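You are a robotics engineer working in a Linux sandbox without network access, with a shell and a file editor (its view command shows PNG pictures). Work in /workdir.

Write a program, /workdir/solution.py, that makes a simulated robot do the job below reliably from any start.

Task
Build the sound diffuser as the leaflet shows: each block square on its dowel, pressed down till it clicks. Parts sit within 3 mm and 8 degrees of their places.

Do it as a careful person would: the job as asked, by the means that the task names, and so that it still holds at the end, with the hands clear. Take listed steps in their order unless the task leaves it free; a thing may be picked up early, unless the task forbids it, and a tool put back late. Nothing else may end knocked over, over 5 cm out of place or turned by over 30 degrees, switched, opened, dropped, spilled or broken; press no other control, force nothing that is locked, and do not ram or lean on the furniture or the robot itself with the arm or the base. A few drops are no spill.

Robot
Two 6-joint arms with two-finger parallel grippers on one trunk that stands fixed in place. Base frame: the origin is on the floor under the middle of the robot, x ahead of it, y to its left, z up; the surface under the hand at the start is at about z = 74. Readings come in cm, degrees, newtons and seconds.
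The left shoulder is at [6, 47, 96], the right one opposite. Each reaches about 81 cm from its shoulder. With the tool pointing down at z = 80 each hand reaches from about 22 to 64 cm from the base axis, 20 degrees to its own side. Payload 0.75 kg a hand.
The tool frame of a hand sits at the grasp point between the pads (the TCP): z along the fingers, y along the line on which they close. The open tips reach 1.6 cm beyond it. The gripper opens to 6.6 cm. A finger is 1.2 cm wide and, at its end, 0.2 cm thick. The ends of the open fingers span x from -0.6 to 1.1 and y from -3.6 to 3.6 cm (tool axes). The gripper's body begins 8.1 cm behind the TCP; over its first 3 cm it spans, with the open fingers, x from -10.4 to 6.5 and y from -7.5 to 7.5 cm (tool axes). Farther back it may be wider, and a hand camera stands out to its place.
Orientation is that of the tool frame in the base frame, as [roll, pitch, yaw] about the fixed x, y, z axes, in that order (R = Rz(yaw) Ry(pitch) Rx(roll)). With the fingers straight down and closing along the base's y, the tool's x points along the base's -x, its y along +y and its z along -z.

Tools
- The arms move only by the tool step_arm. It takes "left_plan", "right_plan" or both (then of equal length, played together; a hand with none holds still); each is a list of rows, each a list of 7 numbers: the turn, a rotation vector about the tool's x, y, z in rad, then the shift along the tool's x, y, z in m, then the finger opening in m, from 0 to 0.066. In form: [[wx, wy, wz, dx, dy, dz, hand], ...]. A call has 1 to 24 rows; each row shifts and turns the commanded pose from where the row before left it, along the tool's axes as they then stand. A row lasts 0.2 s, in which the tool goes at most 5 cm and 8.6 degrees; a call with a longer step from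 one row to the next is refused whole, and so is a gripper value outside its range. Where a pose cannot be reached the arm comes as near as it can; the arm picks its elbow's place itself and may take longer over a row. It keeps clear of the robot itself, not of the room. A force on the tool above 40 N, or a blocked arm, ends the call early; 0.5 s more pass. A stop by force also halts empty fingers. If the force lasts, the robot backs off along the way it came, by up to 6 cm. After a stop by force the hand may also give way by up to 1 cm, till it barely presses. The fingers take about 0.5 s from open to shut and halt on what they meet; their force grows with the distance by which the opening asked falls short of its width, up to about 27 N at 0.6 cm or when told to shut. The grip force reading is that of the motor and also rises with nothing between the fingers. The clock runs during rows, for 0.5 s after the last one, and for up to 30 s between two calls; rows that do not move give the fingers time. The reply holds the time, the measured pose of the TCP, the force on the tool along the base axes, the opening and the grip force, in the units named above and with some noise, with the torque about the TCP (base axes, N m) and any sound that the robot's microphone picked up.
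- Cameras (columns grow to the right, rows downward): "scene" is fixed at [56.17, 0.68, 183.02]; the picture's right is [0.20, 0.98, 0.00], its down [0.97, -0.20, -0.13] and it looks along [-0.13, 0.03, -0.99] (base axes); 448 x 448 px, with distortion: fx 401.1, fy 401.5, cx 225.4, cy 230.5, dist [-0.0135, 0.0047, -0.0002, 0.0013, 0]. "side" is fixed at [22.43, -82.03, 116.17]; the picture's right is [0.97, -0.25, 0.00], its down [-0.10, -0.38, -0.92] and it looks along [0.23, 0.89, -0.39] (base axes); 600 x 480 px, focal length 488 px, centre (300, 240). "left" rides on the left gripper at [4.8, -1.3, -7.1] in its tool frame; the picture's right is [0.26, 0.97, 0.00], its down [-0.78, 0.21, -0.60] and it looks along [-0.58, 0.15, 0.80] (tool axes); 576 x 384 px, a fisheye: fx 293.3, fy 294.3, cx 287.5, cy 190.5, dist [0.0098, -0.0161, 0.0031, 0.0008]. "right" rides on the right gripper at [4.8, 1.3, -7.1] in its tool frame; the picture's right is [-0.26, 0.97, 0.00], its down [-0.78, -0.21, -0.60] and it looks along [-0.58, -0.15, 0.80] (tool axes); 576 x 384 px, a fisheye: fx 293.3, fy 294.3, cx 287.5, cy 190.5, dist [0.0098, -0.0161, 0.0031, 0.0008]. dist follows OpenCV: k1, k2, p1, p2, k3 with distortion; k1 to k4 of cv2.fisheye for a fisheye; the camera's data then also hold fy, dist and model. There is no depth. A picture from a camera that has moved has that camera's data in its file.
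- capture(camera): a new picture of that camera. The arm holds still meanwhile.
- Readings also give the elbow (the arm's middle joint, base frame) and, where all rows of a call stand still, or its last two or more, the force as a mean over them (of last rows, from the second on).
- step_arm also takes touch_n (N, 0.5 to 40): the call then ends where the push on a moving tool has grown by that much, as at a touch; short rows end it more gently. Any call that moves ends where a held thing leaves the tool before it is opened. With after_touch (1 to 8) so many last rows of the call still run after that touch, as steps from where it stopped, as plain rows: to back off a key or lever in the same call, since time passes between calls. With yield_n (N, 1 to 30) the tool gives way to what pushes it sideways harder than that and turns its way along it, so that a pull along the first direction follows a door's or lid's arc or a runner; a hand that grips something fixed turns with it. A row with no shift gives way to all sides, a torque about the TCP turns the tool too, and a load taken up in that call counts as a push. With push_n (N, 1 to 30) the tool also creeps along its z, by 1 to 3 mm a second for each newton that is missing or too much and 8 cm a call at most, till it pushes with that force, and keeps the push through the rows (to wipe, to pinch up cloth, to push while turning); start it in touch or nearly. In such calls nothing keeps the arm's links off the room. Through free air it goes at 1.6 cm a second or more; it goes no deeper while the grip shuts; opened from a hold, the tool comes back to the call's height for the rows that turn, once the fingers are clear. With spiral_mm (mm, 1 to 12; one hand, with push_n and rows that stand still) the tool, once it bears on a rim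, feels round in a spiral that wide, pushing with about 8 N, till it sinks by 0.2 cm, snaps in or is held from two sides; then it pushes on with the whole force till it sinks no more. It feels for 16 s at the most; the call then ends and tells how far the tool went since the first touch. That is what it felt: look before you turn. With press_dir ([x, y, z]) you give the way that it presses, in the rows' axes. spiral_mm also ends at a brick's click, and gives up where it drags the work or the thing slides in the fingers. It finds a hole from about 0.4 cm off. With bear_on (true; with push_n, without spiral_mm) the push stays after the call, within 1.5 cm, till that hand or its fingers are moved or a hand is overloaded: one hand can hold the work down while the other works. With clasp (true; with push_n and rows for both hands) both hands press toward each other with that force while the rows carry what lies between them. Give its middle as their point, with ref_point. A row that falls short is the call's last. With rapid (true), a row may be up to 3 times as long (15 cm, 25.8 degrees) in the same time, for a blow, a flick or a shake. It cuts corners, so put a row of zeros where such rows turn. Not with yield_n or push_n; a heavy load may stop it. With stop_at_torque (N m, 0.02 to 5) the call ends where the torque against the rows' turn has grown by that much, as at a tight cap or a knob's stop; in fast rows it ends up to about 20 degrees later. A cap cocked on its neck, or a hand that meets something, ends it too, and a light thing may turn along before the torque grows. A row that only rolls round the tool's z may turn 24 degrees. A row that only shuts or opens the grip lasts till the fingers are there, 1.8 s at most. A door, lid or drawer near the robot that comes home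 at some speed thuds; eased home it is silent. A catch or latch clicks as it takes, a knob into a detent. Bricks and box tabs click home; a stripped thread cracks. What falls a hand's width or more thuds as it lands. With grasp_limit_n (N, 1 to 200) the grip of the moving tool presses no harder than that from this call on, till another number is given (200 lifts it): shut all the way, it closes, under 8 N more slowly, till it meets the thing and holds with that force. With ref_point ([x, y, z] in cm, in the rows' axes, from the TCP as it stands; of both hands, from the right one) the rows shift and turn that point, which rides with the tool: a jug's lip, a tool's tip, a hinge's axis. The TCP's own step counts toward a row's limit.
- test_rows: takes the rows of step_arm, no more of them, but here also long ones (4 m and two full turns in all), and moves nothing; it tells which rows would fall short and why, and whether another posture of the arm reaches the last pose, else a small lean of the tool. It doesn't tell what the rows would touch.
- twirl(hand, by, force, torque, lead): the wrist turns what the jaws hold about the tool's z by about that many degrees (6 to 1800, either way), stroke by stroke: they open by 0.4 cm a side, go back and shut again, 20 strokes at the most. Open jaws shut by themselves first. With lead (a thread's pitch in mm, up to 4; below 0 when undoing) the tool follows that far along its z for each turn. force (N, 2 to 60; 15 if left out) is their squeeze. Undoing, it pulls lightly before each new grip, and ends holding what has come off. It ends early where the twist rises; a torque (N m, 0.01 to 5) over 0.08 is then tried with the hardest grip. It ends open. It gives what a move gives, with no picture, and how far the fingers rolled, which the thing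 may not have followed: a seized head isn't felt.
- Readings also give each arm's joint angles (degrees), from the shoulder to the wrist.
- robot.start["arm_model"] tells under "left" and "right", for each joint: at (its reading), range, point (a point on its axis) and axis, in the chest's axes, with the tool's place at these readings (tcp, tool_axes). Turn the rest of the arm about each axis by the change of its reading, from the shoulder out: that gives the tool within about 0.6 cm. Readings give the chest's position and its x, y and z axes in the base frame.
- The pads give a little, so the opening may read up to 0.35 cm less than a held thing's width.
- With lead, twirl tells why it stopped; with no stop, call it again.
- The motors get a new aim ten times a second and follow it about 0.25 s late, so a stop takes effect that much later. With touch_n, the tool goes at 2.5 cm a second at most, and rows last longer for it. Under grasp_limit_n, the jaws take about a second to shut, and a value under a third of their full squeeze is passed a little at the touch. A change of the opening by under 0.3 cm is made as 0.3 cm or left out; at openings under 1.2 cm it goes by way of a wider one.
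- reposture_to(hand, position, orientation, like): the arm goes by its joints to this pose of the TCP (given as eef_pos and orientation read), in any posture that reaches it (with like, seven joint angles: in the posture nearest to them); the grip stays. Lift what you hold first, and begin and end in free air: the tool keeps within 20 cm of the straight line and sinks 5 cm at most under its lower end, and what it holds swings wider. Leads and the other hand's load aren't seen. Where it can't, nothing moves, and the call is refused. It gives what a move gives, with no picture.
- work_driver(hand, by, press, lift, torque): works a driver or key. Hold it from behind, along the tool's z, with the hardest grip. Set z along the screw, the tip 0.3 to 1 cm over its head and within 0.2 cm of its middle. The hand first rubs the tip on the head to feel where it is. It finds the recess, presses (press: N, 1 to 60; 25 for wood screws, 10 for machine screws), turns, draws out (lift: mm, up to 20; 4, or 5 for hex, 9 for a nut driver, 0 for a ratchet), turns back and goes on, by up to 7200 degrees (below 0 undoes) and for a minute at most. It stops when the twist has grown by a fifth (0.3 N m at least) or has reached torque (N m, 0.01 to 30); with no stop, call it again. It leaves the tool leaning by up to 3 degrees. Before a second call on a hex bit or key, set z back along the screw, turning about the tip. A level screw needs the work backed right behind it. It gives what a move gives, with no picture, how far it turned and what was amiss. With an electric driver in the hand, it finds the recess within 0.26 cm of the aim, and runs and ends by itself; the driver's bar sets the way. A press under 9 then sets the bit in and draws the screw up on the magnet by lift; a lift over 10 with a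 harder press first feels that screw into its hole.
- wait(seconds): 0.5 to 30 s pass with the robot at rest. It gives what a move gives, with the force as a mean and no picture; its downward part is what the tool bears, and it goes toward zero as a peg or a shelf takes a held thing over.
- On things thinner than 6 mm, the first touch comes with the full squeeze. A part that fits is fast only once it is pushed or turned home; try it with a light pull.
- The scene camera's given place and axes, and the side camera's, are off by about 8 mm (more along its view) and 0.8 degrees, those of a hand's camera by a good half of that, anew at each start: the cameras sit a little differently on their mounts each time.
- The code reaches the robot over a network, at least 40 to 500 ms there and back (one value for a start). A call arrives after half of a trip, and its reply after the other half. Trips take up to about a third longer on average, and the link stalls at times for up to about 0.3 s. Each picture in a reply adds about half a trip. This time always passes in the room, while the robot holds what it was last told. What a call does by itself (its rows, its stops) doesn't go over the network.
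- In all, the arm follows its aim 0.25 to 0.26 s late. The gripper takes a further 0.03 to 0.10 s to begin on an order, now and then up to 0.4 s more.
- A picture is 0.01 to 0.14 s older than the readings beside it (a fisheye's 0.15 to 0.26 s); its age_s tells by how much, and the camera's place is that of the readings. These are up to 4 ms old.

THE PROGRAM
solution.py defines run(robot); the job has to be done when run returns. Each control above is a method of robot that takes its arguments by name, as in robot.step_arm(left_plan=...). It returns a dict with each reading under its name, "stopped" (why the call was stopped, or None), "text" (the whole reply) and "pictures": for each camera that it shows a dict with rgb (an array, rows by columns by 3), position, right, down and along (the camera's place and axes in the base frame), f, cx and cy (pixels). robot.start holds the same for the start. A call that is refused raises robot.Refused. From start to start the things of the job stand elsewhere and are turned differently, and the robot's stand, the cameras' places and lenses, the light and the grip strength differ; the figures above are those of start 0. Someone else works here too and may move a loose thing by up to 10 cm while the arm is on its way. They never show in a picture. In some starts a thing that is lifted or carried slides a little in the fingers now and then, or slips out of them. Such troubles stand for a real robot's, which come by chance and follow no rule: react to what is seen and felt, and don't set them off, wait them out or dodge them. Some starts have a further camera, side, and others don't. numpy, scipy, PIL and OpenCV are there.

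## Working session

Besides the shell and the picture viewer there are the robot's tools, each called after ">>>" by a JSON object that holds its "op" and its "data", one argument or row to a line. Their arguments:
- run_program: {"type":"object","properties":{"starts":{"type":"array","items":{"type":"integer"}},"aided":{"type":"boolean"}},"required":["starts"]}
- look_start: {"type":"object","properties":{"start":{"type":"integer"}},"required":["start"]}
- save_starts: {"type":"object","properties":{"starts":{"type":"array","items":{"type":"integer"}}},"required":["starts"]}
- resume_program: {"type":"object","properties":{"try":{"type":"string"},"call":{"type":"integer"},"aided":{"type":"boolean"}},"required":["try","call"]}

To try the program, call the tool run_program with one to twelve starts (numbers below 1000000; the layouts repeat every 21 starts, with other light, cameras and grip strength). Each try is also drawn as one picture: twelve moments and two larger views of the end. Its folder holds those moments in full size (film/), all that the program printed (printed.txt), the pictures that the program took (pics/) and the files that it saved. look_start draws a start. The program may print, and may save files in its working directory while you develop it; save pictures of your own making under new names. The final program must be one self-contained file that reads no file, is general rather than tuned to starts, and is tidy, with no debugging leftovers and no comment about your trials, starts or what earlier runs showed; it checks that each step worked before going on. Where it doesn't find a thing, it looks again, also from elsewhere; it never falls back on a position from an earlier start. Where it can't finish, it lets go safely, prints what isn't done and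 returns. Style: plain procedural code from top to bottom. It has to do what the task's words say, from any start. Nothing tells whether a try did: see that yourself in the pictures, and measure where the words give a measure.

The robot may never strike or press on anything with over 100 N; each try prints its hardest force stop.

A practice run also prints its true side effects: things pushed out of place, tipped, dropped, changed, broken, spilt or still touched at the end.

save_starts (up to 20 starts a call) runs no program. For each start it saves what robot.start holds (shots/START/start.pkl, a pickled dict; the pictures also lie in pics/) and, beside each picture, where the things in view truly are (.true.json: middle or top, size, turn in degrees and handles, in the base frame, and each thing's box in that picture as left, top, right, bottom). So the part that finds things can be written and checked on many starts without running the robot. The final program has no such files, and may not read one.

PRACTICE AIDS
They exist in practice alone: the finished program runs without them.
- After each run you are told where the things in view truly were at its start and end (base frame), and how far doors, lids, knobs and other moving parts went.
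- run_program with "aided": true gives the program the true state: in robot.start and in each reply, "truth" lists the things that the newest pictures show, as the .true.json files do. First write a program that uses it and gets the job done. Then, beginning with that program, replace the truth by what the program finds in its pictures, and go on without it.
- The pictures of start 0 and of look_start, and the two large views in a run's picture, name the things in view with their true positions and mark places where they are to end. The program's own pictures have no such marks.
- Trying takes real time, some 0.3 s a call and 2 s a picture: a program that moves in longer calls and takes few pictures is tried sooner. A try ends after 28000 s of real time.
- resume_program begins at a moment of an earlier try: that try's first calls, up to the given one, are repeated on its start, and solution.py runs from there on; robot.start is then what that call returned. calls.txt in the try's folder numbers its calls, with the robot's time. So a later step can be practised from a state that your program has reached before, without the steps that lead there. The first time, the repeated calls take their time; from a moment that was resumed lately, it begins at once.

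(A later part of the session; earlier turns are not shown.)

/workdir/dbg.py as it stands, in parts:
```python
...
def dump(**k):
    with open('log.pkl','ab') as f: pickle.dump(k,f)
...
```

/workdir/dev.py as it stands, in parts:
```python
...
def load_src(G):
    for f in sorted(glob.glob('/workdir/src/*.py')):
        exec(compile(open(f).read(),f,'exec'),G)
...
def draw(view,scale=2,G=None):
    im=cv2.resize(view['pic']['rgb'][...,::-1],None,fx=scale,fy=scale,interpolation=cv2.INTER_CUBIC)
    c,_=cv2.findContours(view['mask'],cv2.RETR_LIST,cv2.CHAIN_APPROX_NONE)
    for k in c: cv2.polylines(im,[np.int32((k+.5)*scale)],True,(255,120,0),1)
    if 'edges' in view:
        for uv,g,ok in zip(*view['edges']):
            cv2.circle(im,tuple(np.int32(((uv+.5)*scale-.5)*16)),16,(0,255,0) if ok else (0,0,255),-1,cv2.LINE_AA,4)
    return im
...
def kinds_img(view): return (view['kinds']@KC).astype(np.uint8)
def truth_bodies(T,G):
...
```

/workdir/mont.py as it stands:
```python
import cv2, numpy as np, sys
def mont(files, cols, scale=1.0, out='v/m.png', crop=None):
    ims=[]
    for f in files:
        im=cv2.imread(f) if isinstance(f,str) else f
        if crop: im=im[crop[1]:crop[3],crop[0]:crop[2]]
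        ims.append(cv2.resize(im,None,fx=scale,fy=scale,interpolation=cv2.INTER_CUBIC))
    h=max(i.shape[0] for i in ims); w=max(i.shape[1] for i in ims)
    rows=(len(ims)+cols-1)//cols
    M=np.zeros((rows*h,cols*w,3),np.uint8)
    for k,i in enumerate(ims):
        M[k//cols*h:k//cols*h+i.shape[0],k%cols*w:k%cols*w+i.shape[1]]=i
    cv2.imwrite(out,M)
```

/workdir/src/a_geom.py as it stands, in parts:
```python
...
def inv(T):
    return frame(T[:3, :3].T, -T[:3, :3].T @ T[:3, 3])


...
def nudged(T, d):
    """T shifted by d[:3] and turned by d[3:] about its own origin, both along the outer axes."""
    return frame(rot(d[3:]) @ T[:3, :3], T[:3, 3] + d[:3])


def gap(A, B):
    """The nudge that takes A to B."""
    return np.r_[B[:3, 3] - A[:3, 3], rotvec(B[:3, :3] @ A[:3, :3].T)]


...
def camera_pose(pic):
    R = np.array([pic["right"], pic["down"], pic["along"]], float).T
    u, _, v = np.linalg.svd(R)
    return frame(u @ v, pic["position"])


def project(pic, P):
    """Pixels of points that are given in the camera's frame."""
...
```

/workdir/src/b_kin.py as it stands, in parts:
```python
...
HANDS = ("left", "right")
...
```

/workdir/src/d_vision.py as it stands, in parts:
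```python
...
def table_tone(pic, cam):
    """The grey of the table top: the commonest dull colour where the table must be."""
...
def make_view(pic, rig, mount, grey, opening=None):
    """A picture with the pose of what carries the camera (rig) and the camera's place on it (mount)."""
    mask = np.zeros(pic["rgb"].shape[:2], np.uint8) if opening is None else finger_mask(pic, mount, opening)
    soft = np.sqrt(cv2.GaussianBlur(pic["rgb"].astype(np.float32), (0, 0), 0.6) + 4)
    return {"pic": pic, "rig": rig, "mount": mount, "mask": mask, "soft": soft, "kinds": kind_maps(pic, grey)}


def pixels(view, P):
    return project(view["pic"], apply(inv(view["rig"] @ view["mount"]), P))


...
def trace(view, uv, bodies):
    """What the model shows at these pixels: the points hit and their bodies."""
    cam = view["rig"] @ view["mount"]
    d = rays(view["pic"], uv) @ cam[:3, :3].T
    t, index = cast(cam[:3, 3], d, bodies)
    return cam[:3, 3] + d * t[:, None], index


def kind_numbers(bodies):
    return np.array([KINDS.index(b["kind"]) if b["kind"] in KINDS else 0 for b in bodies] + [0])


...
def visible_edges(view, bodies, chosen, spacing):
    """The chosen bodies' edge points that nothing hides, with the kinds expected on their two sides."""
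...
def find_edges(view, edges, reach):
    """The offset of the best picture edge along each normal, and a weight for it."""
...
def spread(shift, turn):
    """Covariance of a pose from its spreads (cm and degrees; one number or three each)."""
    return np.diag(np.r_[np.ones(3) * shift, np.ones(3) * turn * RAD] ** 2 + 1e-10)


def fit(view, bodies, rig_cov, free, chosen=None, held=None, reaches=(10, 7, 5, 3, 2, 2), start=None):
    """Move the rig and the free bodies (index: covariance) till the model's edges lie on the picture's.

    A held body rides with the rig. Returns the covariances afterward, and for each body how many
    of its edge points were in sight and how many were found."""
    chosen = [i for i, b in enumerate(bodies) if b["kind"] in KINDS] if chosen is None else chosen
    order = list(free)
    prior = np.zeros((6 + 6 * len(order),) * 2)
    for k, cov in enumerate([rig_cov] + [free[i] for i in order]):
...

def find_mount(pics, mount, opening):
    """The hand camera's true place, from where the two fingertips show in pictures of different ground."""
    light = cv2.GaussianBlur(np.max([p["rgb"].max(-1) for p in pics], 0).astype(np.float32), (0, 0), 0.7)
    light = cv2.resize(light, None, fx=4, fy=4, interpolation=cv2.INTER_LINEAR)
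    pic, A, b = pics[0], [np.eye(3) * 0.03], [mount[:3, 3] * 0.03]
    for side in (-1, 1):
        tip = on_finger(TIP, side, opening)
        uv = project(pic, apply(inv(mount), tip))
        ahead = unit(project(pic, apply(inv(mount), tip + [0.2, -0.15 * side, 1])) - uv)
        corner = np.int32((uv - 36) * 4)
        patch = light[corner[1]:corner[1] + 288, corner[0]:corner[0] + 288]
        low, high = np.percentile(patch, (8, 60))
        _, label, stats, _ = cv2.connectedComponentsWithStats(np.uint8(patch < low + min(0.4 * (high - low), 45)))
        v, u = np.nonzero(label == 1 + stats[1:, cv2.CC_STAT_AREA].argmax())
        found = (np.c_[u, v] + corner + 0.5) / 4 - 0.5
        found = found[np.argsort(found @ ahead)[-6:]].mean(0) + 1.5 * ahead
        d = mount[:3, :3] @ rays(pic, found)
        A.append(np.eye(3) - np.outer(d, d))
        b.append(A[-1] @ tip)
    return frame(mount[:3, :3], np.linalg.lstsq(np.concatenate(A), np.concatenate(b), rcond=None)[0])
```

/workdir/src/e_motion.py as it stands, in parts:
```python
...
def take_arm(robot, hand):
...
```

>>> {"op": "run_program", "data": {
  "starts": [21,24,25,26,29,31,34,36,41],
  "aided": true
}}

```text
start 21: the program ran to its end; ended at 38 s after 22 calls; force stops 0; side effects: none; picture: runs/011_start21/film.png
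truly, at the start (base frame, cm): diffuser board middle [42.7, 4.4, 74.6], turned 87.0 degrees; cream diffuser block middle [35.7, 18.4, 75.2], turned -78.0 degrees; cream diffuser block middle [33.8, -11.7, 75.2], turned -101.0 degrees; cream diffuser block middle [34.9, -29.9, 75.2], turned 162.0 degrees; cream diffuser block middle [47.6, -28.6, 75.2], turned 134.0 degrees; orange diffuser block middle [34.1, 26.0, 76.0], turned -125.0 degrees; orange diffuser block middle [56.0, 21.7, 76.0], turned 171.0 degrees; orange diffuser block middle [44.7, 22.9, 76.0], turned -23.0 degrees; orange diffuser block middle [44.7, -11.0, 76.0], turned 59.0 degrees; teal diffuser block middle [56.9, 33.9, 76.0], turned -8.0 degrees; teal diffuser block middle [33.4, -20.4, 76.0], turned -67.0 degrees; teal diffuser block middle [61.1, 10.5, 76.0], turned 64.0 degrees; teal diffuser block middle [71.2, -25.0, 76.0], turned -13.0 degrees; brown diffuser block middle [58.9, -7.9, 76.0], turned 55.0 degrees; brown diffuser block middle [34.3, 36.1, 76.0], turned 130.0 degrees; brown diffuser block middle [48.9, -19.6, 76.0], turned 24.0 degrees
truly, at the end (base frame, cm): diffuser board middle [42.7, 4.4, 74.6], turned 87.0 degrees; cream diffuser block middle [35.7, 18.4, 75.2], turned -78.0 degrees; cream diffuser block middle [33.8, -11.7, 75.2], turned -101.0 degrees; cream diffuser block middle [34.9, -29.9, 75.2], turned 162.0 degrees; cream diffuser block middle [47.6, -28.6, 75.2], turned 134.0 degrees; orange diffuser block middle [34.1, 26.0, 76.0], turned -125.0 degrees; orange diffuser block middle [56.0, 21.7, 76.0], turned 171.0 degrees; orange diffuser block middle [44.7, 22.9, 76.0], turned -23.0 degrees; orange diffuser block middle [44.7, -11.0, 76.0], turned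 59.0 degrees; teal diffuser block middle [56.9, 33.9, 76.0], turned -8.0 degrees; teal diffuser block middle [33.4, -20.4, 76.0], turned -67.0 degrees; teal diffuser block middle [61.1, 10.5, 76.0], turned 64.0 degrees; teal diffuser block middle [71.2, -25.0, 76.0], turned -13.0 degrees; brown diffuser block middle [58.9, -7.9, 76.0], turned 55.0 degrees; brown diffuser block middle [34.3, 36.1, 76.0], turned 130.0 degrees; brown diffuser block middle [48.9, -19.6, 76.0], turned 24.0 degrees

start 24: the program ran to its end; ended at 35 s after 22 calls; force stops 0; side effects: none; picture: runs/011_start24/film.png
truly, at the start (base frame, cm): diffuser board middle [40.4, -2.8, 74.6], turned 100.0 degrees; cream diffuser block middle [33.5, 16.1, 75.2], turned 12.0 degrees; cream diffuser block middle [59.1, 2.7, 75.2], turned 149.0 degrees; cream diffuser block middle [67.4, -30.8, 75.2], turned 98.0 degrees; cream diffuser block middle [59.1, -25.6, 75.2], turned -171.0 degrees; orange diffuser block middle [40.9, 30.3, 76.0], turned -31.0 degrees; orange diffuser block middle [40.8, 13.1, 76.0], turned 122.0 degrees; orange diffuser block middle [59.9, 14.0, 76.0], turned -57.0 degrees; orange diffuser block middle [45.6, -27.8, 76.0], turned 165.0 degrees; teal diffuser block middle [53.7, 35.0, 76.0], turned -4.0 degrees; teal diffuser block middle [59.2, -8.5, 76.0], turned 178.0 degrees; teal diffuser block middle [52.7, 18.1, 76.0], turned -151.0 degrees; teal diffuser block middle [58.9, -16.9, 76.0], turned 158.0 degrees; brown diffuser block middle [70.3, 27.2, 76.0], turned 69.0 degrees; brown diffuser block middle [43.1, 22.0, 76.0], turned 12.0 degrees; brown diffuser block middle [40.1, -21.4, 76.0], turned 156.0 degrees
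truly, at the end (base frame, cm): diffuser board middle [40.4, -2.8, 74.6], turned 100.0 degrees; cream diffuser block middle [33.5, 16.1, 75.2], turned 12.0 degrees; cream diffuser block middle [59.1, 2.7, 75.2], turned 149.0 degrees; cream diffuser block middle [67.4, -30.8, 75.2], turned 98.0 degrees; cream diffuser block middle [59.1, -25.6, 75.2], turned -171.0 degrees; orange diffuser block middle [40.9, 30.3, 76.0], turned -31.0 degrees; orange diffuser block middle [40.8, 13.1, 76.0], turned 122.0 degrees; orange diffuser block middle [59.9, 14.0, 76.0], turned -57.0 degrees; orange diffuser block middle [45.6, -27.8, 76.0], turned 165.0 degrees; teal diffuser block middle [53.7, 35.0, 76.0], turned -4.0 degrees; teal diffuser block middle [59.2, -8.5, 76.0], turned 178.0 degrees; teal diffuser block middle [52.7, 18.1, 76.0], turned -151.0 degrees; teal diffuser block middle [58.9, -16.9, 76.0], turned 158.0 degrees; brown diffuser block middle [70.3, 27.2, 76.0], turned 69.0 degrees; brown diffuser block middle [43.1, 22.0, 76.0], turned 12.0 degrees; brown diffuser block middle [40.1, -21.4, 76.0], turned 156.0 degrees

start 25: the program ran to its end; ended at 34 s after 22 calls; force stops 0; side effects: none; picture: runs/011_start25/film.png
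truly, at the start (base frame, cm): diffuser board middle [49.5, 7.0, 74.6], turned -90.0 degrees; cream diffuser block middle [48.7, 33.1, 75.2], turned 120.0 degrees; cream diffuser block middle [57.0, -10.9, 75.2], turned -152.0 degrees; cream diffuser block middle [32.5, 6.8, 75.2], turned 57.0 degrees; cream diffuser block middle [43.8, -8.6, 75.2], turned -127.0 degrees; orange diffuser block middle [39.7, 30.9, 76.0], turned 151.0 degrees; orange diffuser block middle [32.0, 14.7, 76.0], turned -124.0 degrees; orange diffuser block middle [31.5, 39.4, 76.0], turned 30.0 degrees; orange diffuser block middle [32.4, -4.9, 76.0], turned -18.0 degrees; teal diffuser block middle [48.0, 21.7, 77.7], turned -95.0 degrees; teal diffuser block middle [47.0, -19.9, 76.0], turned -150.0 degrees; teal diffuser block middle [39.5, 22.8, 76.0], turned 155.0 degrees; teal diffuser block middle [35.0, -14.7, 76.0], turned 19.0 degrees; brown diffuser block middle [58.5, 28.1, 76.0], turned 156.0 degrees; brown diffuser block middle [60.5, 40.3, 76.0], turned -124.0 degrees; brown diffuser block middle [58.5, -18.3, 76.0], turned 2.0 degrees
truly, at the end (base frame, cm): diffuser board middle [49.5, 7.0, 74.6], turned -90.0 degrees; cream diffuser block middle [48.7, 33.1, 75.2], turned 120.0 degrees; cream diffuser block middle [57.0, -10.9, 75.2], turned -152.0 degrees; cream diffuser block middle [32.5, 6.8, 75.2], turned 57.0 degrees; cream diffuser block middle [43.8, -8.6, 75.2], turned -127.0 degrees; orange diffuser block middle [39.7, 30.9, 76.0], turned 151.0 degrees; orange diffuser block middle [32.0, 14.7, 76.0], turned -124.0 degrees; orange diffuser block middle [31.5, 39.4, 76.0], turned 30.0 degrees; orange diffuser block middle [32.4, -4.9, 76.0], turned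 -18.0 degrees; teal diffuser block middle [48.0, 21.7, 77.7], turned -95.0 degrees; teal diffuser block middle [47.0, -19.9, 76.0], turned -150.0 degrees; teal diffuser block middle [39.5, 22.8, 76.0], turned 155.0 degrees; teal diffuser block middle [35.0, -14.7, 76.0], turned 19.0 degrees; brown diffuser block middle [58.5, 28.1, 76.0], turned 156.0 degrees; brown diffuser block middle [60.5, 40.3, 76.0], turned -124.0 degrees; brown diffuser block middle [58.5, -18.3, 76.0], turned 2.0 degrees

start 26: the program ran to its end; ended at 32 s after 22 calls; force stops 0; side effects: none; picture: runs/011_start26/film.png
truly, at the start (base frame, cm): diffuser board middle [49.5, -3.0, 74.6], turned -90.0 degrees; cream diffuser block middle [58.7, 11.6, 75.2], turned -49.0 degrees; cream diffuser block middle [35.9, -20.5, 75.2], turned 179.0 degrees; cream diffuser block middle [30.4, -29.9, 75.2], turned 104.0 degrees; cream diffuser block middle [51.7, 10.8, 75.2], turned -88.0 degrees; orange diffuser block middle [34.3, 12.8, 76.0], turned 141.0 degrees; orange diffuser block middle [42.9, 12.0, 76.0], turned 21.0 degrees; orange diffuser block middle [45.5, 32.5, 76.0], turned 170.0 degrees; orange diffuser block middle [42.6, -28.7, 76.0], turned -64.0 degrees; teal diffuser block middle [56.3, 24.1, 76.0], turned -93.0 degrees; teal diffuser block middle [55.6, -23.5, 76.0], turned 179.0 degrees; teal diffuser block middle [66.1, 30.2, 76.0], turned 70.0 degrees; teal diffuser block middle [57.4, -17.2, 76.0], turned -8.0 degrees; brown diffuser block middle [32.0, -3.7, 76.0], turned 92.0 degrees; brown diffuser block middle [46.7, 23.1, 76.0], turned 35.0 degrees; brown diffuser block middle [33.3, -11.5, 76.0], turned 173.0 degrees
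truly, at the end (base frame, cm): diffuser board middle [49.5, -3.0, 74.6], turned -90.0 degrees; cream diffuser block middle [58.7, 11.6, 75.2], turned -49.0 degrees; cream diffuser block middle [35.9, -20.5, 75.2], turned 179.0 degrees; cream diffuser block middle [30.4, -29.9, 75.2], turned 104.0 degrees; cream diffuser block middle [51.7, 10.8, 75.2], turned -88.0 degrees; orange diffuser block middle [34.3, 12.8, 76.0], turned 141.0 degrees; orange diffuser block middle [42.9, 12.0, 76.0], turned 21.0 degrees; orange diffuser block middle [45.5, 32.5, 76.0], turned 170.0 degrees; orange diffuser block middle [42.6, -28.7, 76.0], turned -64.0 degrees; teal diffuser block middle [56.3, 24.1, 76.0], turned -93.0 degrees; teal diffuser block middle [55.6, -23.5, 76.0], turned 179.0 degrees; teal diffuser block middle [66.1, 30.2, 76.0], turned 70.0 degrees; teal diffuser block middle [57.4, -17.2, 76.0], turned -8.0 degrees; brown diffuser block middle [32.0, -3.7, 76.0], turned 92.0 degrees; brown diffuser block middle [46.7, 23.1, 76.0], turned 35.0 degrees; brown diffuser block middle [33.3, -11.5, 76.0], turned 173.0 degrees

start 29: the program ran to its end; ended at 37 s after 22 calls; force stops 0; side effects: none; picture: runs/011_start29/film.png
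truly, at the start (base frame, cm): diffuser board middle [51.2, 6.9, 74.6], turned -84.0 degrees; cream diffuser block middle [30.9, 36.5, 75.2], turned 123.0 degrees; cream diffuser block middle [32.5, 3.3, 75.2], turned 5.0 degrees; cream diffuser block middle [35.8, -17.6, 75.2], turned -101.0 degrees; cream diffuser block middle [32.3, 10.4, 75.2], turned -91.0 degrees; orange diffuser block middle [58.2, 28.6, 76.0], turned 16.0 degrees; orange diffuser block middle [48.6, 24.0, 76.5], turned -93.0 degrees; orange diffuser block middle [56.4, 37.3, 76.0], turned -177.0 degrees; orange diffuser block middle [73.8, -19.5, 76.0], turned 53.0 degrees; teal diffuser block middle [35.2, 25.0, 76.0], turned 16.0 degrees; teal diffuser block middle [35.4, -9.5, 76.0], turned 126.0 degrees; teal diffuser block middle [47.6, 32.6, 76.0], turned -34.0 degrees; teal diffuser block middle [48.1, -19.7, 76.0], turned -60.0 degrees; brown diffuser block middle [45.1, 40.5, 76.0], turned -36.0 degrees; brown diffuser block middle [66.4, 43.6, 76.0], turned -141.0 degrees; brown diffuser block middle [50.5, -9.9, 76.0], turned 17.0 degrees
truly, at the end (base frame, cm): diffuser board middle [51.2, 6.9, 74.6], turned -84.0 degrees; cream diffuser block middle [30.9, 36.5, 75.2], turned 123.0 degrees; cream diffuser block middle [32.5, 3.3, 75.2], turned 5.0 degrees; cream diffuser block middle [35.8, -17.6, 75.2], turned -101.0 degrees; cream diffuser block middle [32.3, 10.4, 75.2], turned -91.0 degrees; orange diffuser block middle [58.2, 28.6, 76.0], turned 16.0 degrees; orange diffuser block middle [48.6, 24.0, 76.5], turned -93.0 degrees; orange diffuser block middle [56.4, 37.3, 76.0], turned -177.0 degrees; orange diffuser block middle [73.8, -19.5, 76.0], turned 53.0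 degrees; teal diffuser block middle [35.2, 25.0, 76.0], turned 16.0 degrees; teal diffuser block middle [35.4, -9.5, 76.0], turned 126.0 degrees; teal diffuser block middle [47.6, 32.6, 76.0], turned -34.0 degrees; teal diffuser block middle [48.1, -19.7, 76.0], turned -60.0 degrees; brown diffuser block middle [45.1, 40.5, 76.0], turned -36.0 degrees; brown diffuser block middle [66.4, 43.6, 76.0], turned -141.0 degrees; brown diffuser block middle [50.5, -9.9, 76.0], turned 17.0 degrees

start 31: the program ran to its end; ended at 33 s after 22 calls; force stops 0; side effects: none; picture: runs/011_start31/film.png
truly, at the start (base frame, cm): diffuser board middle [46.5, 13.2, 74.6], turned -3.0 degrees; cream diffuser block middle [49.4, 36.0, 75.2], turned -40.0 degrees; cream diffuser block middle [31.8, 17.3, 75.2], turned 86.0 degrees; cream diffuser block middle [59.8, -9.3, 75.2], turned 165.0 degrees; cream diffuser block middle [31.1, 0.2, 75.2], turned -128.0 degrees; orange diffuser block middle [31.8, 9.6, 76.0], turned -177.0 degrees; orange diffuser block middle [36.5, 48.9, 76.0], turned 146.0 degrees; orange diffuser block middle [60.8, 13.9, 76.0], turned 70.0 degrees; orange diffuser block middle [45.8, -1.9, 76.0], turned 168.0 degrees; teal diffuser block middle [58.9, 33.8, 76.0], turned -34.0 degrees; teal diffuser block middle [33.3, -13.8, 76.0], turned -107.0 degrees; teal diffuser block middle [46.7, 45.2, 76.0], turned 86.0 degrees; teal diffuser block middle [56.4, -18.8, 76.0], turned -77.0 degrees; brown diffuser block middle [39.1, 30.8, 76.0], turned 161.0 degrees; brown diffuser block middle [57.4, 46.3, 76.0], turned 151.0 degrees; brown diffuser block middle [48.8, -9.4, 76.0], turned -162.0 degrees
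truly, at the end (base frame, cm): diffuser board middle [46.5, 13.2, 74.6], turned -3.0 degrees; cream diffuser block middle [49.4, 36.0, 75.2], turned -40.0 degrees; cream diffuser block middle [31.8, 17.3, 75.2], turned 86.0 degrees; cream diffuser block middle [59.8, -9.3, 75.2], turned 165.0 degrees; cream diffuser block middle [31.1, 0.2, 75.2], turned -128.0 degrees; orange diffuser block middle [31.8, 9.6, 76.0], turned -177.0 degrees; orange diffuser block middle [36.5, 48.9, 76.0], turned 146.0 degrees; orange diffuser block middle [60.8, 13.9, 76.0], turned 70.0 degrees; orange diffuser block middle [45.8, -1.9, 76.0], turned 168.0 degrees; teal diffuser block middle [58.9, 33.8, 76.0], turned -34.0 degrees; teal diffuser block middle [33.3, -13.8, 76.0], turned -107.0 degrees; teal diffuser block middle [46.7, 45.2, 76.0], turned 86.0 degrees; teal diffuser block middle [56.4, -18.8, 76.0], turned -77.0 degrees; brown diffuser block middle [39.1, 30.8, 76.0], turned 161.0 degrees; brown diffuser block middle [57.4, 46.3, 76.0], turned 151.0 degrees; brown diffuser block middle [48.8, -9.4, 76.0], turned -162.0 degrees

start 34: the program ran to its end; ended at 37 s after 22 calls; force stops 0; side effects: none; picture: runs/011_start34/film.png
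truly, at the start (base frame, cm): diffuser board middle [49.5, -3.0, 74.6], turned -90.0 degrees; cream diffuser block middle [33.8, 3.2, 75.2], turned -59.0 degrees; cream diffuser block middle [34.9, -4.5, 75.2], turned -80.0 degrees; cream diffuser block middle [36.5, -29.6, 75.2], turned -51.0 degrees; cream diffuser block middle [31.1, -12.2, 75.2], turned 155.0 degrees; orange diffuser block middle [42.0, 36.7, 76.0], turned 61.0 degrees; orange diffuser block middle [33.1, 10.9, 76.0], turned 138.0 degrees; orange diffuser block middle [52.4, 11.6, 76.0], turned -57.0 degrees; orange diffuser block middle [42.2, -17.9, 76.0], turned 71.0 degrees; teal diffuser block middle [33.0, 22.6, 76.0], turned -79.0 degrees; teal diffuser block middle [32.8, -21.3, 76.0], turned -157.0 degrees; teal diffuser block middle [52.5, 23.3, 76.0], turned 80.0 degrees; teal diffuser block middle [50.9, -19.8, 76.0], turned 106.0 degrees; brown diffuser block middle [41.6, 18.3, 76.0], turned -72.0 degrees; brown diffuser block middle [61.6, 26.4, 76.0], turned 91.0 degrees; brown diffuser block middle [48.8, -34.5, 76.0], turned 107.0 degrees
truly, at the end (base frame, cm): diffuser board middle [49.5, -3.0, 74.6], turned -90.0 degrees; cream diffuser block middle [33.8, 3.2, 75.2], turned -59.0 degrees; cream diffuser block middle [34.9, -4.5, 75.2], turned -80.0 degrees; cream diffuser block middle [36.5, -29.6, 75.2], turned -51.0 degrees; cream diffuser block middle [31.1, -12.2, 75.2], turned 155.0 degrees; orange diffuser block middle [42.0, 36.7, 76.0], turned 61.0 degrees; orange diffuser block middle [33.1, 10.9, 76.0], turned 138.0 degrees; orange diffuser block middle [52.4, 11.6, 76.0], turned -57.0 degrees; orange diffuser block middle [42.2, -17.9, 76.0], turned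 71.0 degrees; teal diffuser block middle [33.0, 22.6, 76.0], turned -79.0 degrees; teal diffuser block middle [32.8, -21.3, 76.0], turned -157.0 degrees; teal diffuser block middle [52.5, 23.3, 76.0], turned 80.0 degrees; teal diffuser block middle [50.9, -19.8, 76.0], turned 106.0 degrees; brown diffuser block middle [41.6, 18.3, 76.0], turned -72.0 degrees; brown diffuser block middle [61.6, 26.4, 76.0], turned 91.0 degrees; brown diffuser block middle [48.8, -34.5, 76.0], turned 107.0 degrees

start 36: the program ran to its end; ended at 35 s after 22 calls; force stops 0; side effects: none; picture: runs/011_start36/film.png
truly, at the start (base frame, cm): diffuser board middle [46.9, 6.3, 74.6], turned -79.0 degrees; cream diffuser block middle [36.1, 40.2, 75.2], turned -102.0 degrees; cream diffuser block middle [46.0, -25.1, 75.2], turned -32.0 degrees; cream diffuser block middle [34.2, -15.7, 75.2], turned -177.0 degrees; cream diffuser block middle [35.7, -24.3, 75.2], turned -179.0 degrees; orange diffuser block middle [49.9, 25.5, 76.0], turned 19.0 degrees; orange diffuser block middle [32.4, 24.2, 76.0], turned 69.0 degrees; orange diffuser block middle [40.3, 24.3, 76.0], turned -56.0 degrees; orange diffuser block middle [42.3, -16.2, 76.0], turned -21.0 degrees; teal diffuser block middle [44.6, 34.6, 76.0], turned -99.0 degrees; teal diffuser block middle [55.6, -24.8, 76.0], turned 122.0 degrees; teal diffuser block middle [67.1, 36.6, 76.0], turned 25.0 degrees; teal diffuser block middle [55.0, -10.1, 76.0], turned -20.0 degrees; brown diffuser block middle [56.8, 24.1, 79.0], turned -101.0 degrees; brown diffuser block middle [58.8, 31.6, 79.0], turned -91.0 degrees; brown diffuser block middle [67.7, -18.8, 76.0], turned 139.0 degrees
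truly, at the end (base frame, cm): diffuser board middle [46.9, 6.3, 74.6], turned -79.0 degrees; cream diffuser block middle [36.1, 40.2, 75.2], turned -102.0 degrees; cream diffuser block middle [46.0, -25.1, 75.2], turned -32.0 degrees; cream diffuser block middle [34.2, -15.7, 75.2], turned -177.0 degrees; cream diffuser block middle [35.7, -24.3, 75.2], turned -179.0 degrees; orange diffuser block middle [49.9, 25.5, 76.0], turned 19.0 degrees; orange diffuser block middle [32.4, 24.2, 76.0], turned 69.0 degrees; orange diffuser block middle [40.3, 24.3, 76.0], turned -56.0 degrees; orange diffuser block middle [42.3, -16.2, 76.0], turned -21.0 degrees; teal diffuser block middle [44.6, 34.6, 76.0], turned -99.0 degrees; teal diffuser block middle [55.6, -24.8, 76.0], turned 122.0 degrees; teal diffuser block middle [67.1, 36.6, 76.0], turned 25.0 degrees; teal diffuser block middle [55.0, -10.1, 76.0], turned -20.0 degrees; brown diffuser block middle [56.8, 24.1, 79.0], turned -101.0 degrees; brown diffuser block middle [58.8, 31.6, 79.0], turned -91.0 degrees; brown diffuser block middle [67.7, -18.8, 76.0], turned 139.0 degrees

start 41: the program ran to its end; ended at 34 s after 22 calls; force stops 0; side effects: none; picture: runs/011_start41/film.png
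truly, at the start (base frame, cm): diffuser board middle [49.5, -3.0, 74.6], turned -90.0 degrees; cream diffuser block middle [33.1, 15.8, 75.2], turned 98.0 degrees; cream diffuser block middle [31.8, 8.6, 75.2], turned -67.0 degrees; cream diffuser block middle [31.4, -8.8, 75.2], turned 133.0 degrees; cream diffuser block middle [51.0, -29.3, 75.2], turned -28.0 degrees; orange diffuser block middle [30.2, 28.7, 76.0], turned 102.0 degrees; orange diffuser block middle [40.5, 12.4, 76.0], turned -121.0 degrees; orange diffuser block middle [65.0, 22.5, 76.0], turned 66.0 degrees; orange diffuser block middle [58.7, -18.4, 76.0], turned 49.0 degrees; teal diffuser block middle [41.6, 34.6, 76.0], turned -110.0 degrees; teal diffuser block middle [69.5, -31.4, 76.0], turned 93.0 degrees; teal diffuser block middle [57.4, 34.5, 76.0], turned 159.0 degrees; teal diffuser block middle [42.4, -20.7, 76.0], turned 164.0 degrees; brown diffuser block middle [54.3, 18.7, 76.0], turned -129.0 degrees; brown diffuser block middle [42.7, 22.2, 76.0], turned -134.0 degrees; brown diffuser block middle [33.2, -29.9, 76.0], turned -170.0 degrees
truly, at the end (base frame, cm): diffuser board middle [49.5, -3.0, 74.6], turned -90.0 degrees; cream diffuser block middle [33.1, 15.8, 75.2], turned 98.0 degrees; cream diffuser block middle [31.8, 8.6, 75.2], turned -67.0 degrees; cream diffuser block middle [31.4, -8.8, 75.2], turned 133.0 degrees; cream diffuser block middle [51.0, -29.3, 75.2], turned -28.0 degrees; orange diffuser block middle [30.2, 28.7, 76.0], turned 102.0 degrees; orange diffuser block middle [40.5, 12.4, 76.0], turned -121.0 degrees; orange diffuser block middle [65.0, 22.5, 76.0], turned 66.0 degrees; orange diffuser block middle [58.7, -18.4, 76.0], turned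 49.0 degrees; teal diffuser block middle [41.6, 34.6, 76.0], turned -110.0 degrees; teal diffuser block middle [69.5, -31.4, 76.0], turned 93.0 degrees; teal diffuser block middle [57.4, 34.5, 76.0], turned 159.0 degrees; teal diffuser block middle [42.4, -20.7, 76.0], turned 164.0 degrees; brown diffuser block middle [54.3, 18.7, 76.0], turned -129.0 degrees; brown diffuser block middle [42.7, 22.2, 76.0], turned -134.0 degrees; brown diffuser block middle [33.2, -29.9, 76.0], turned -170.0 degrees
```

```bash
cd /workdir; ls runs; cat >> dev.py <<'EOF'
def read_log(folder):
    L=[]
    with open(folder+'/log.pkl','rb') as f:
        while True:
            try: L.append(pickle.load(f))
            except EOFError: return L
def all_truth(L):
    T={}
    for l in L:
        for t in (l.get('truth') or l.get('start',{}).get('truth',[])): T[(t['name'],tuple(np.round(np.array(t['centre'])/2)))]=t
    return list(T.values())
EOF
python3 -c "
from dev import *
F=sorted(glob.glob('runs/011_*'))
ims=[]
for f in F:
    L=read_log(f);ims.append([l for l in L if l['what']=='pic'][0]['pic']['rgb'][...,::-1])
mont(ims,3,1.1,'v/a.png')"
```

```text
002_start20
003_start2
004_start2
005_start2
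005_start8
006_start2
007_start2
008_start2
009_start2
010_start2
011_start21
011_start24
011_start25
011_start26
011_start29
011_start31
011_start34
011_start36
011_start41
```

View /workdir/v/a.png

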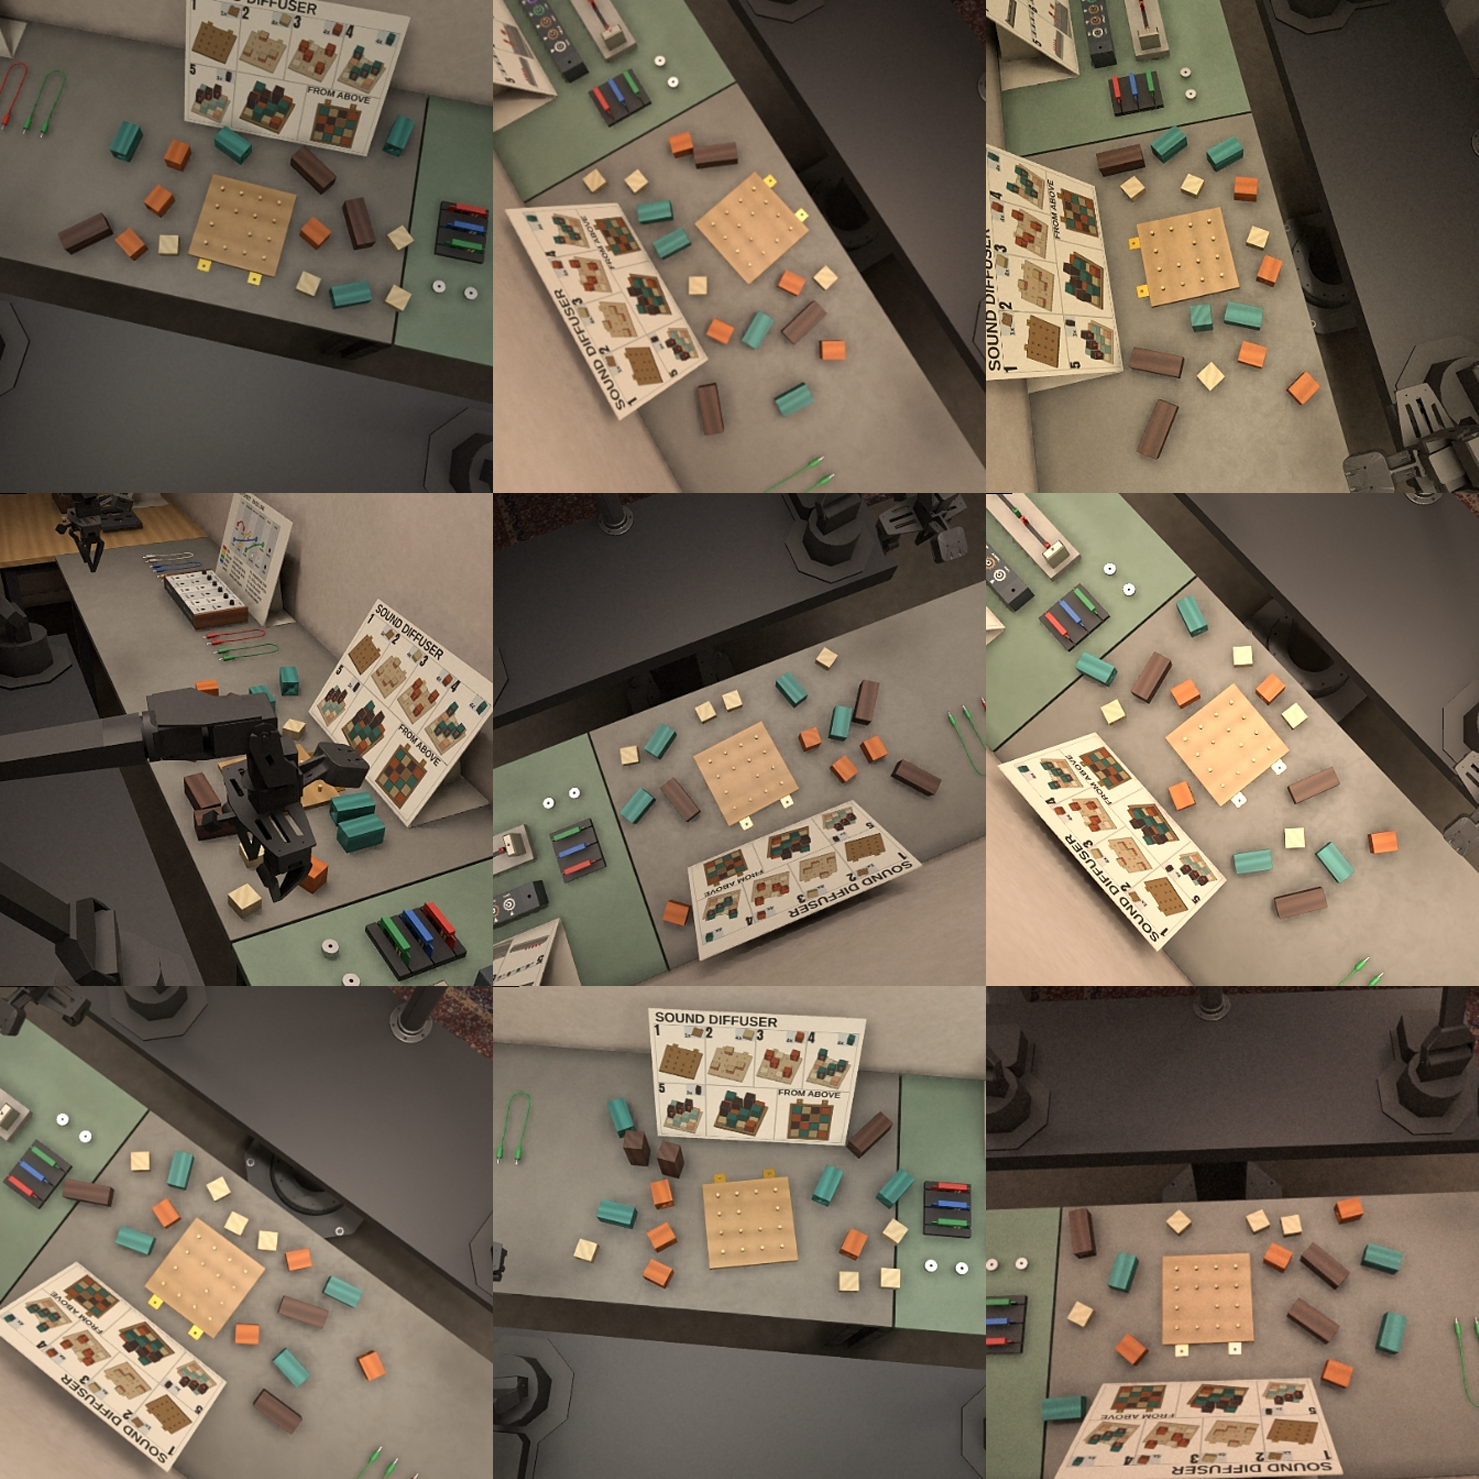

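```bash
cd /workdir
python3 - <<'EOF'
s=open('/workdir/src/d_vision.py').read()
a=s.index('def fit(view');b=s.index('def find_mount')
s=s[:a]+'''def fit(view, bodies, free, prior, reaches=(10, 7, 5, 3, 2, 2), start=None):
    """Move the rig and the free bodies (their indices) till the model's edges lie on the picture's.

    The prior is the covariance of their nudges. Returns the nudges, what the picture tells about them
    (as an information matrix), and for each body how many edge points were in sight and how many found."""
    rig0, poses0 = view["rig"], [bodies[i]["T"] for i in free]
    y, told, tally = np.zeros(len(prior)), np.zeros(prior.shape), np.zeros((len(bodies), 2))
    if start is not None:
        y[:6] = gap(rig0, start)
    slot = np.zeros(len(bodies), int)
    slot[free] = np.arange(len(free))

    def settle():
        view["rig"] = nudged(rig0, y[:6])
        for k, i in enumerate(free):
            bodies[i]["T"] = nudged(poses0[k], y[6 + 6 * k:12 + 6 * k])

    settle()
    for reach in reaches:
        edges = visible_edges(view, bodies, free, 6)
        owner, normal = edges["owner"], edges["normal"]
        if len(owner) == 0:
            break
        offset, weight = find_edges(view, edges, reach)
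        goal = edges["uv"] + offset[:, None] * normal
        weight *= np.where(edges["type"] == 0, 0.5, 1.0)
        for _ in range(3):
            T = np.array([b["T"] for b in bodies])[owner]
            P = np.einsum("nij,nj->ni", T[:, :3, :3], edges["local"]) + T[:, :3, 3]
            uv = pixels(view, P + 1e-3 * np.r_[np.zeros((1, 3)), np.eye(3)][:, None])
            miss, g = ((goal - uv[0]) * normal).sum(1), ((uv[1:] - uv[0]) * normal).sum(2).T / 1e-3
            J = np.zeros((len(P), len(free) + 1, 6))
            J[:, 0] = -np.c_[g, np.cross(P - view["rig"][:3, 3], g)]
            J[np.arange(len(P)), slot[owner] + 1] = np.c_[g, np.cross(P - T[:, :3, 3], g)]
            J = J.reshape(len(P), -1)
            w = weight / (1 + (miss / (0.3 * reach)) ** 2) / max(1.1, reach / 3) ** 2
            told = J.T @ (J * w[:, None])
            y = np.linalg.solve(np.eye(len(y)) + prior @ told, prior @ (J.T @ (w * miss) + told @ y))
            settle()
        good = (abs(miss) < 1.2) & (weight > 0.1)
        tally = np.stack([np.bincount(owner, None, len(bodies)), np.bincount(owner, good, len(bodies))], 1)
        view["edges"] = (uv[0], goal, good)  #dbg
    return y, told, tally


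def rough_rig(view, bodies, cov, rounds=5):
    """The rig's pose at which the model's colours best cover the picture's, by a shrinking random search."""
    rng = np.random.default_rng(0)
    h, w = view["mask"].shape
    step = 8 if "model" in view["pic"] and view["pic"]["model"] == "fisheye" else 4
    uv = np.stack(np.meshgrid(np.arange(2, w, step), np.arange(2, h, step)), -1).reshape(-1, 2).astype(float)
    rig0, best = view["rig"], np.zeros(6)
    cov = cov + 1e-10 * np.eye(6)
    root, info = np.linalg.cholesky(cov), np.linalg.inv(cov)
    gain = np.log((view["kinds"] + 0.1) / (view["kinds"][..., :1] + 0.1)) * (1 - view["mask"][..., None].astype(np.float32))
    for k in range(rounds):
        P, index = trace(dict(view, rig=nudged(rig0, best)), uv, bodies)
        kind = kind_numbers(bodies)[index]
        P, kind = P[kind > 0], kind[kind > 0]
        if len(P) < 5:
            break
        share = np.where(kind == 1, 0.4, 1.0)
        smooth = cv2.blur(gain, (1 + 2 * max(0, 4 - k),) * 2)
        tries = best + np.r_[np.zeros((1, 6)), rng.normal(size=(120, 6)) @ root.T * 0.55 ** k]
        cams = np.array([inv(nudged(rig0, d) @ view["mount"]) for d in tries])
        at = project(view["pic"], P @ cams[:, :3, :3].transpose(0, 2, 1) + cams[:, None, :3, 3]).round().astype(int)
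        value = smooth[at[..., 1].clip(0, h - 1), at[..., 0].clip(0, w - 1), kind] @ share
        best = tries[np.argmax(value - 2 * np.einsum("ni,ij,nj->n", tries, info, tries))]
    return nudged(rig0, best)


'''+s[b:]
s=s.replace('step = 8 if "model" in view["pic"] and view["pic"]["model"] == "fisheye" else 4','step = 8 if view["pic"].get("model") == "fisheye" else 4')
open('/workdir/src/d_vision.py','w').write(s)
EOF
cat > t6.py <<'EOF'
from dev import *
load_src(globals())
from scipy.linalg import block_diag
OUT=[]
for f in sorted(glob.glob('runs/011_*')):
    L=read_log(f);start=L[0]['start'];T=all_truth(L);B=truth_bodies(T,globals())
    class R: pass
    R.start=start;arms={h:take_arm(R,h) for h in HANDS};pics=[l for l in L if l['what']=='pic']
    for h in HANDS: arms[h]['mount']=find_mount([l['pic'] for l in pics if l['cam']==h],arms[h]['nominal_mount'],6.6)
    msg=[]
    for k,l in enumerate(pics):
        if k==5: continue
        pic=l['pic'];cam=camera_pose(pic)
        if l['cam']=='scene': v=make_view(pic,cam,np.eye(4),table_tone(pic,cam));cov=spread(1,.9)
        else:
            a=arms[l['cam']];v=make_view(pic,cam@inv(a['nominal_mount']),a['mount'],table_tone(pic,cam),6.6);cov=spread(1.2,3)
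        b=[dict(x) for x in B];S=block_diag(cov,*[spread([.03,.03,0],[0,0,.3])]*len(b))
        y,H,t=fit(v,b,list(range(len(b))),S,start=rough_rig(v,b,cov));t=t.sum(0)
        msg.append('%.2f'%(t[1]/max(t[0],1)))
        OUT.append(dict(f=f,k=k,cam=l['cam'],pic=pic,rig=v['rig'],mount=v['mount'],bodies=b,sup=t[1]/max(t[0],1),grey=table_tone(pic,cam),mask=v['mask']))
    print(f,len(B),msg,[(arms[h]['mount']-arms[h]['nominal_mount'])[:3,3] for h in HANDS])
pickle.dump(OUT,open('fitted.pkl','wb'))
EOF
time python3 t6.py
```

```text
runs/011_start21 16 ['0.94', '0.87', '0.84', '0.83', '0.83', '0.94', '0.96', '0.94', '0.93'] [array([-0.49,  0.18,  0.59]), array([ 0.04, -0.  , -0.66])]
runs/011_start24 16 ['0.96', '0.93', '0.91', '0.88', '0.90', '0.95', '0.80', '0.88', '0.89'] [array([ 0.25, -0.01, -0.02]), array([ 0.37,  0.24, -0.37])]
runs/011_start25 16 ['0.93', '0.95', '0.93', '0.94', '0.95', '0.87', '0.95', '0.90', '0.84'] [array([-0.07, -0.07, -0.15]), array([ 0.24,  0.3 , -0.37])]
runs/011_start26 16 ['0.57', '0.93', '0.96', '0.94', '0.95', '0.93', '0.90', '0.91', '0.91'] [array([-0.09, -0.1 ,  0.03]), array([ 0.23,  0.06, -0.22])]
runs/011_start29 16 ['0.96', '0.93', '0.90', '0.94', '0.95', '0.90', '0.94', '0.92', '0.72'] [array([0.  , 0.01, 0.05]), array([-0.13, -0.08, -0.39])]
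runs/011_start31 16 ['0.94', '0.90', '0.75', '0.80', '0.90', '0.82', '0.79', '0.76', '0.76'] [array([0.03, 0.33, 0.25]), array([-0.22, -0.02,  0.23])]
runs/011_start34 16 ['0.92', '0.88', '0.96', '0.90', '0.97', '0.87', '0.87', '0.89', '0.85'] [array([-0.56, -0.68, -1.31]), array([ 0.13, -0.25, -0.72])]
runs/011_start36 16 ['0.87', '0.93', '0.96', '0.91', '0.94', '0.87', '0.85', '0.86', '0.82'] [array([ 0.05, -0.06,  0.08]), array([-0.33,  0.21,  0.2 ])]
runs/011_start41 16 ['0.94', '0.88', '0.95', '0.91', '0.95', '0.96', '0.88', '0.95', '0.93'] [array([-0.08,  0.27,  0.05]), array([-0.09, -0.49,  0.09])]
real	0m28.712s
user	0m45.278s
sys	0m0.276s
```

```bash
cd /workdir; cat > t7.py <<'EOF'
from dev import *
load_src(globals())
D=pickle.load(open('fitted.pkl','rb'));ims=[]
for st,k in ((34,1),(31,2),(29,9)):
    d=[d for d in D if d['f'].endswith(str(st)) and d['k']==k][0]
    v=make_view(d['pic'],d['rig'],d['mount'],d['grey'],6.6)
    fit(v,d['bodies'],list(range(16)),np.zeros((102,102)),reaches=(2,))
    ims+=[draw(v,1),kinds_img(v)]
mont(ims,2,1.25,'v/a.png')
EOF
python3 t7.py
```

```text
(no output)
```

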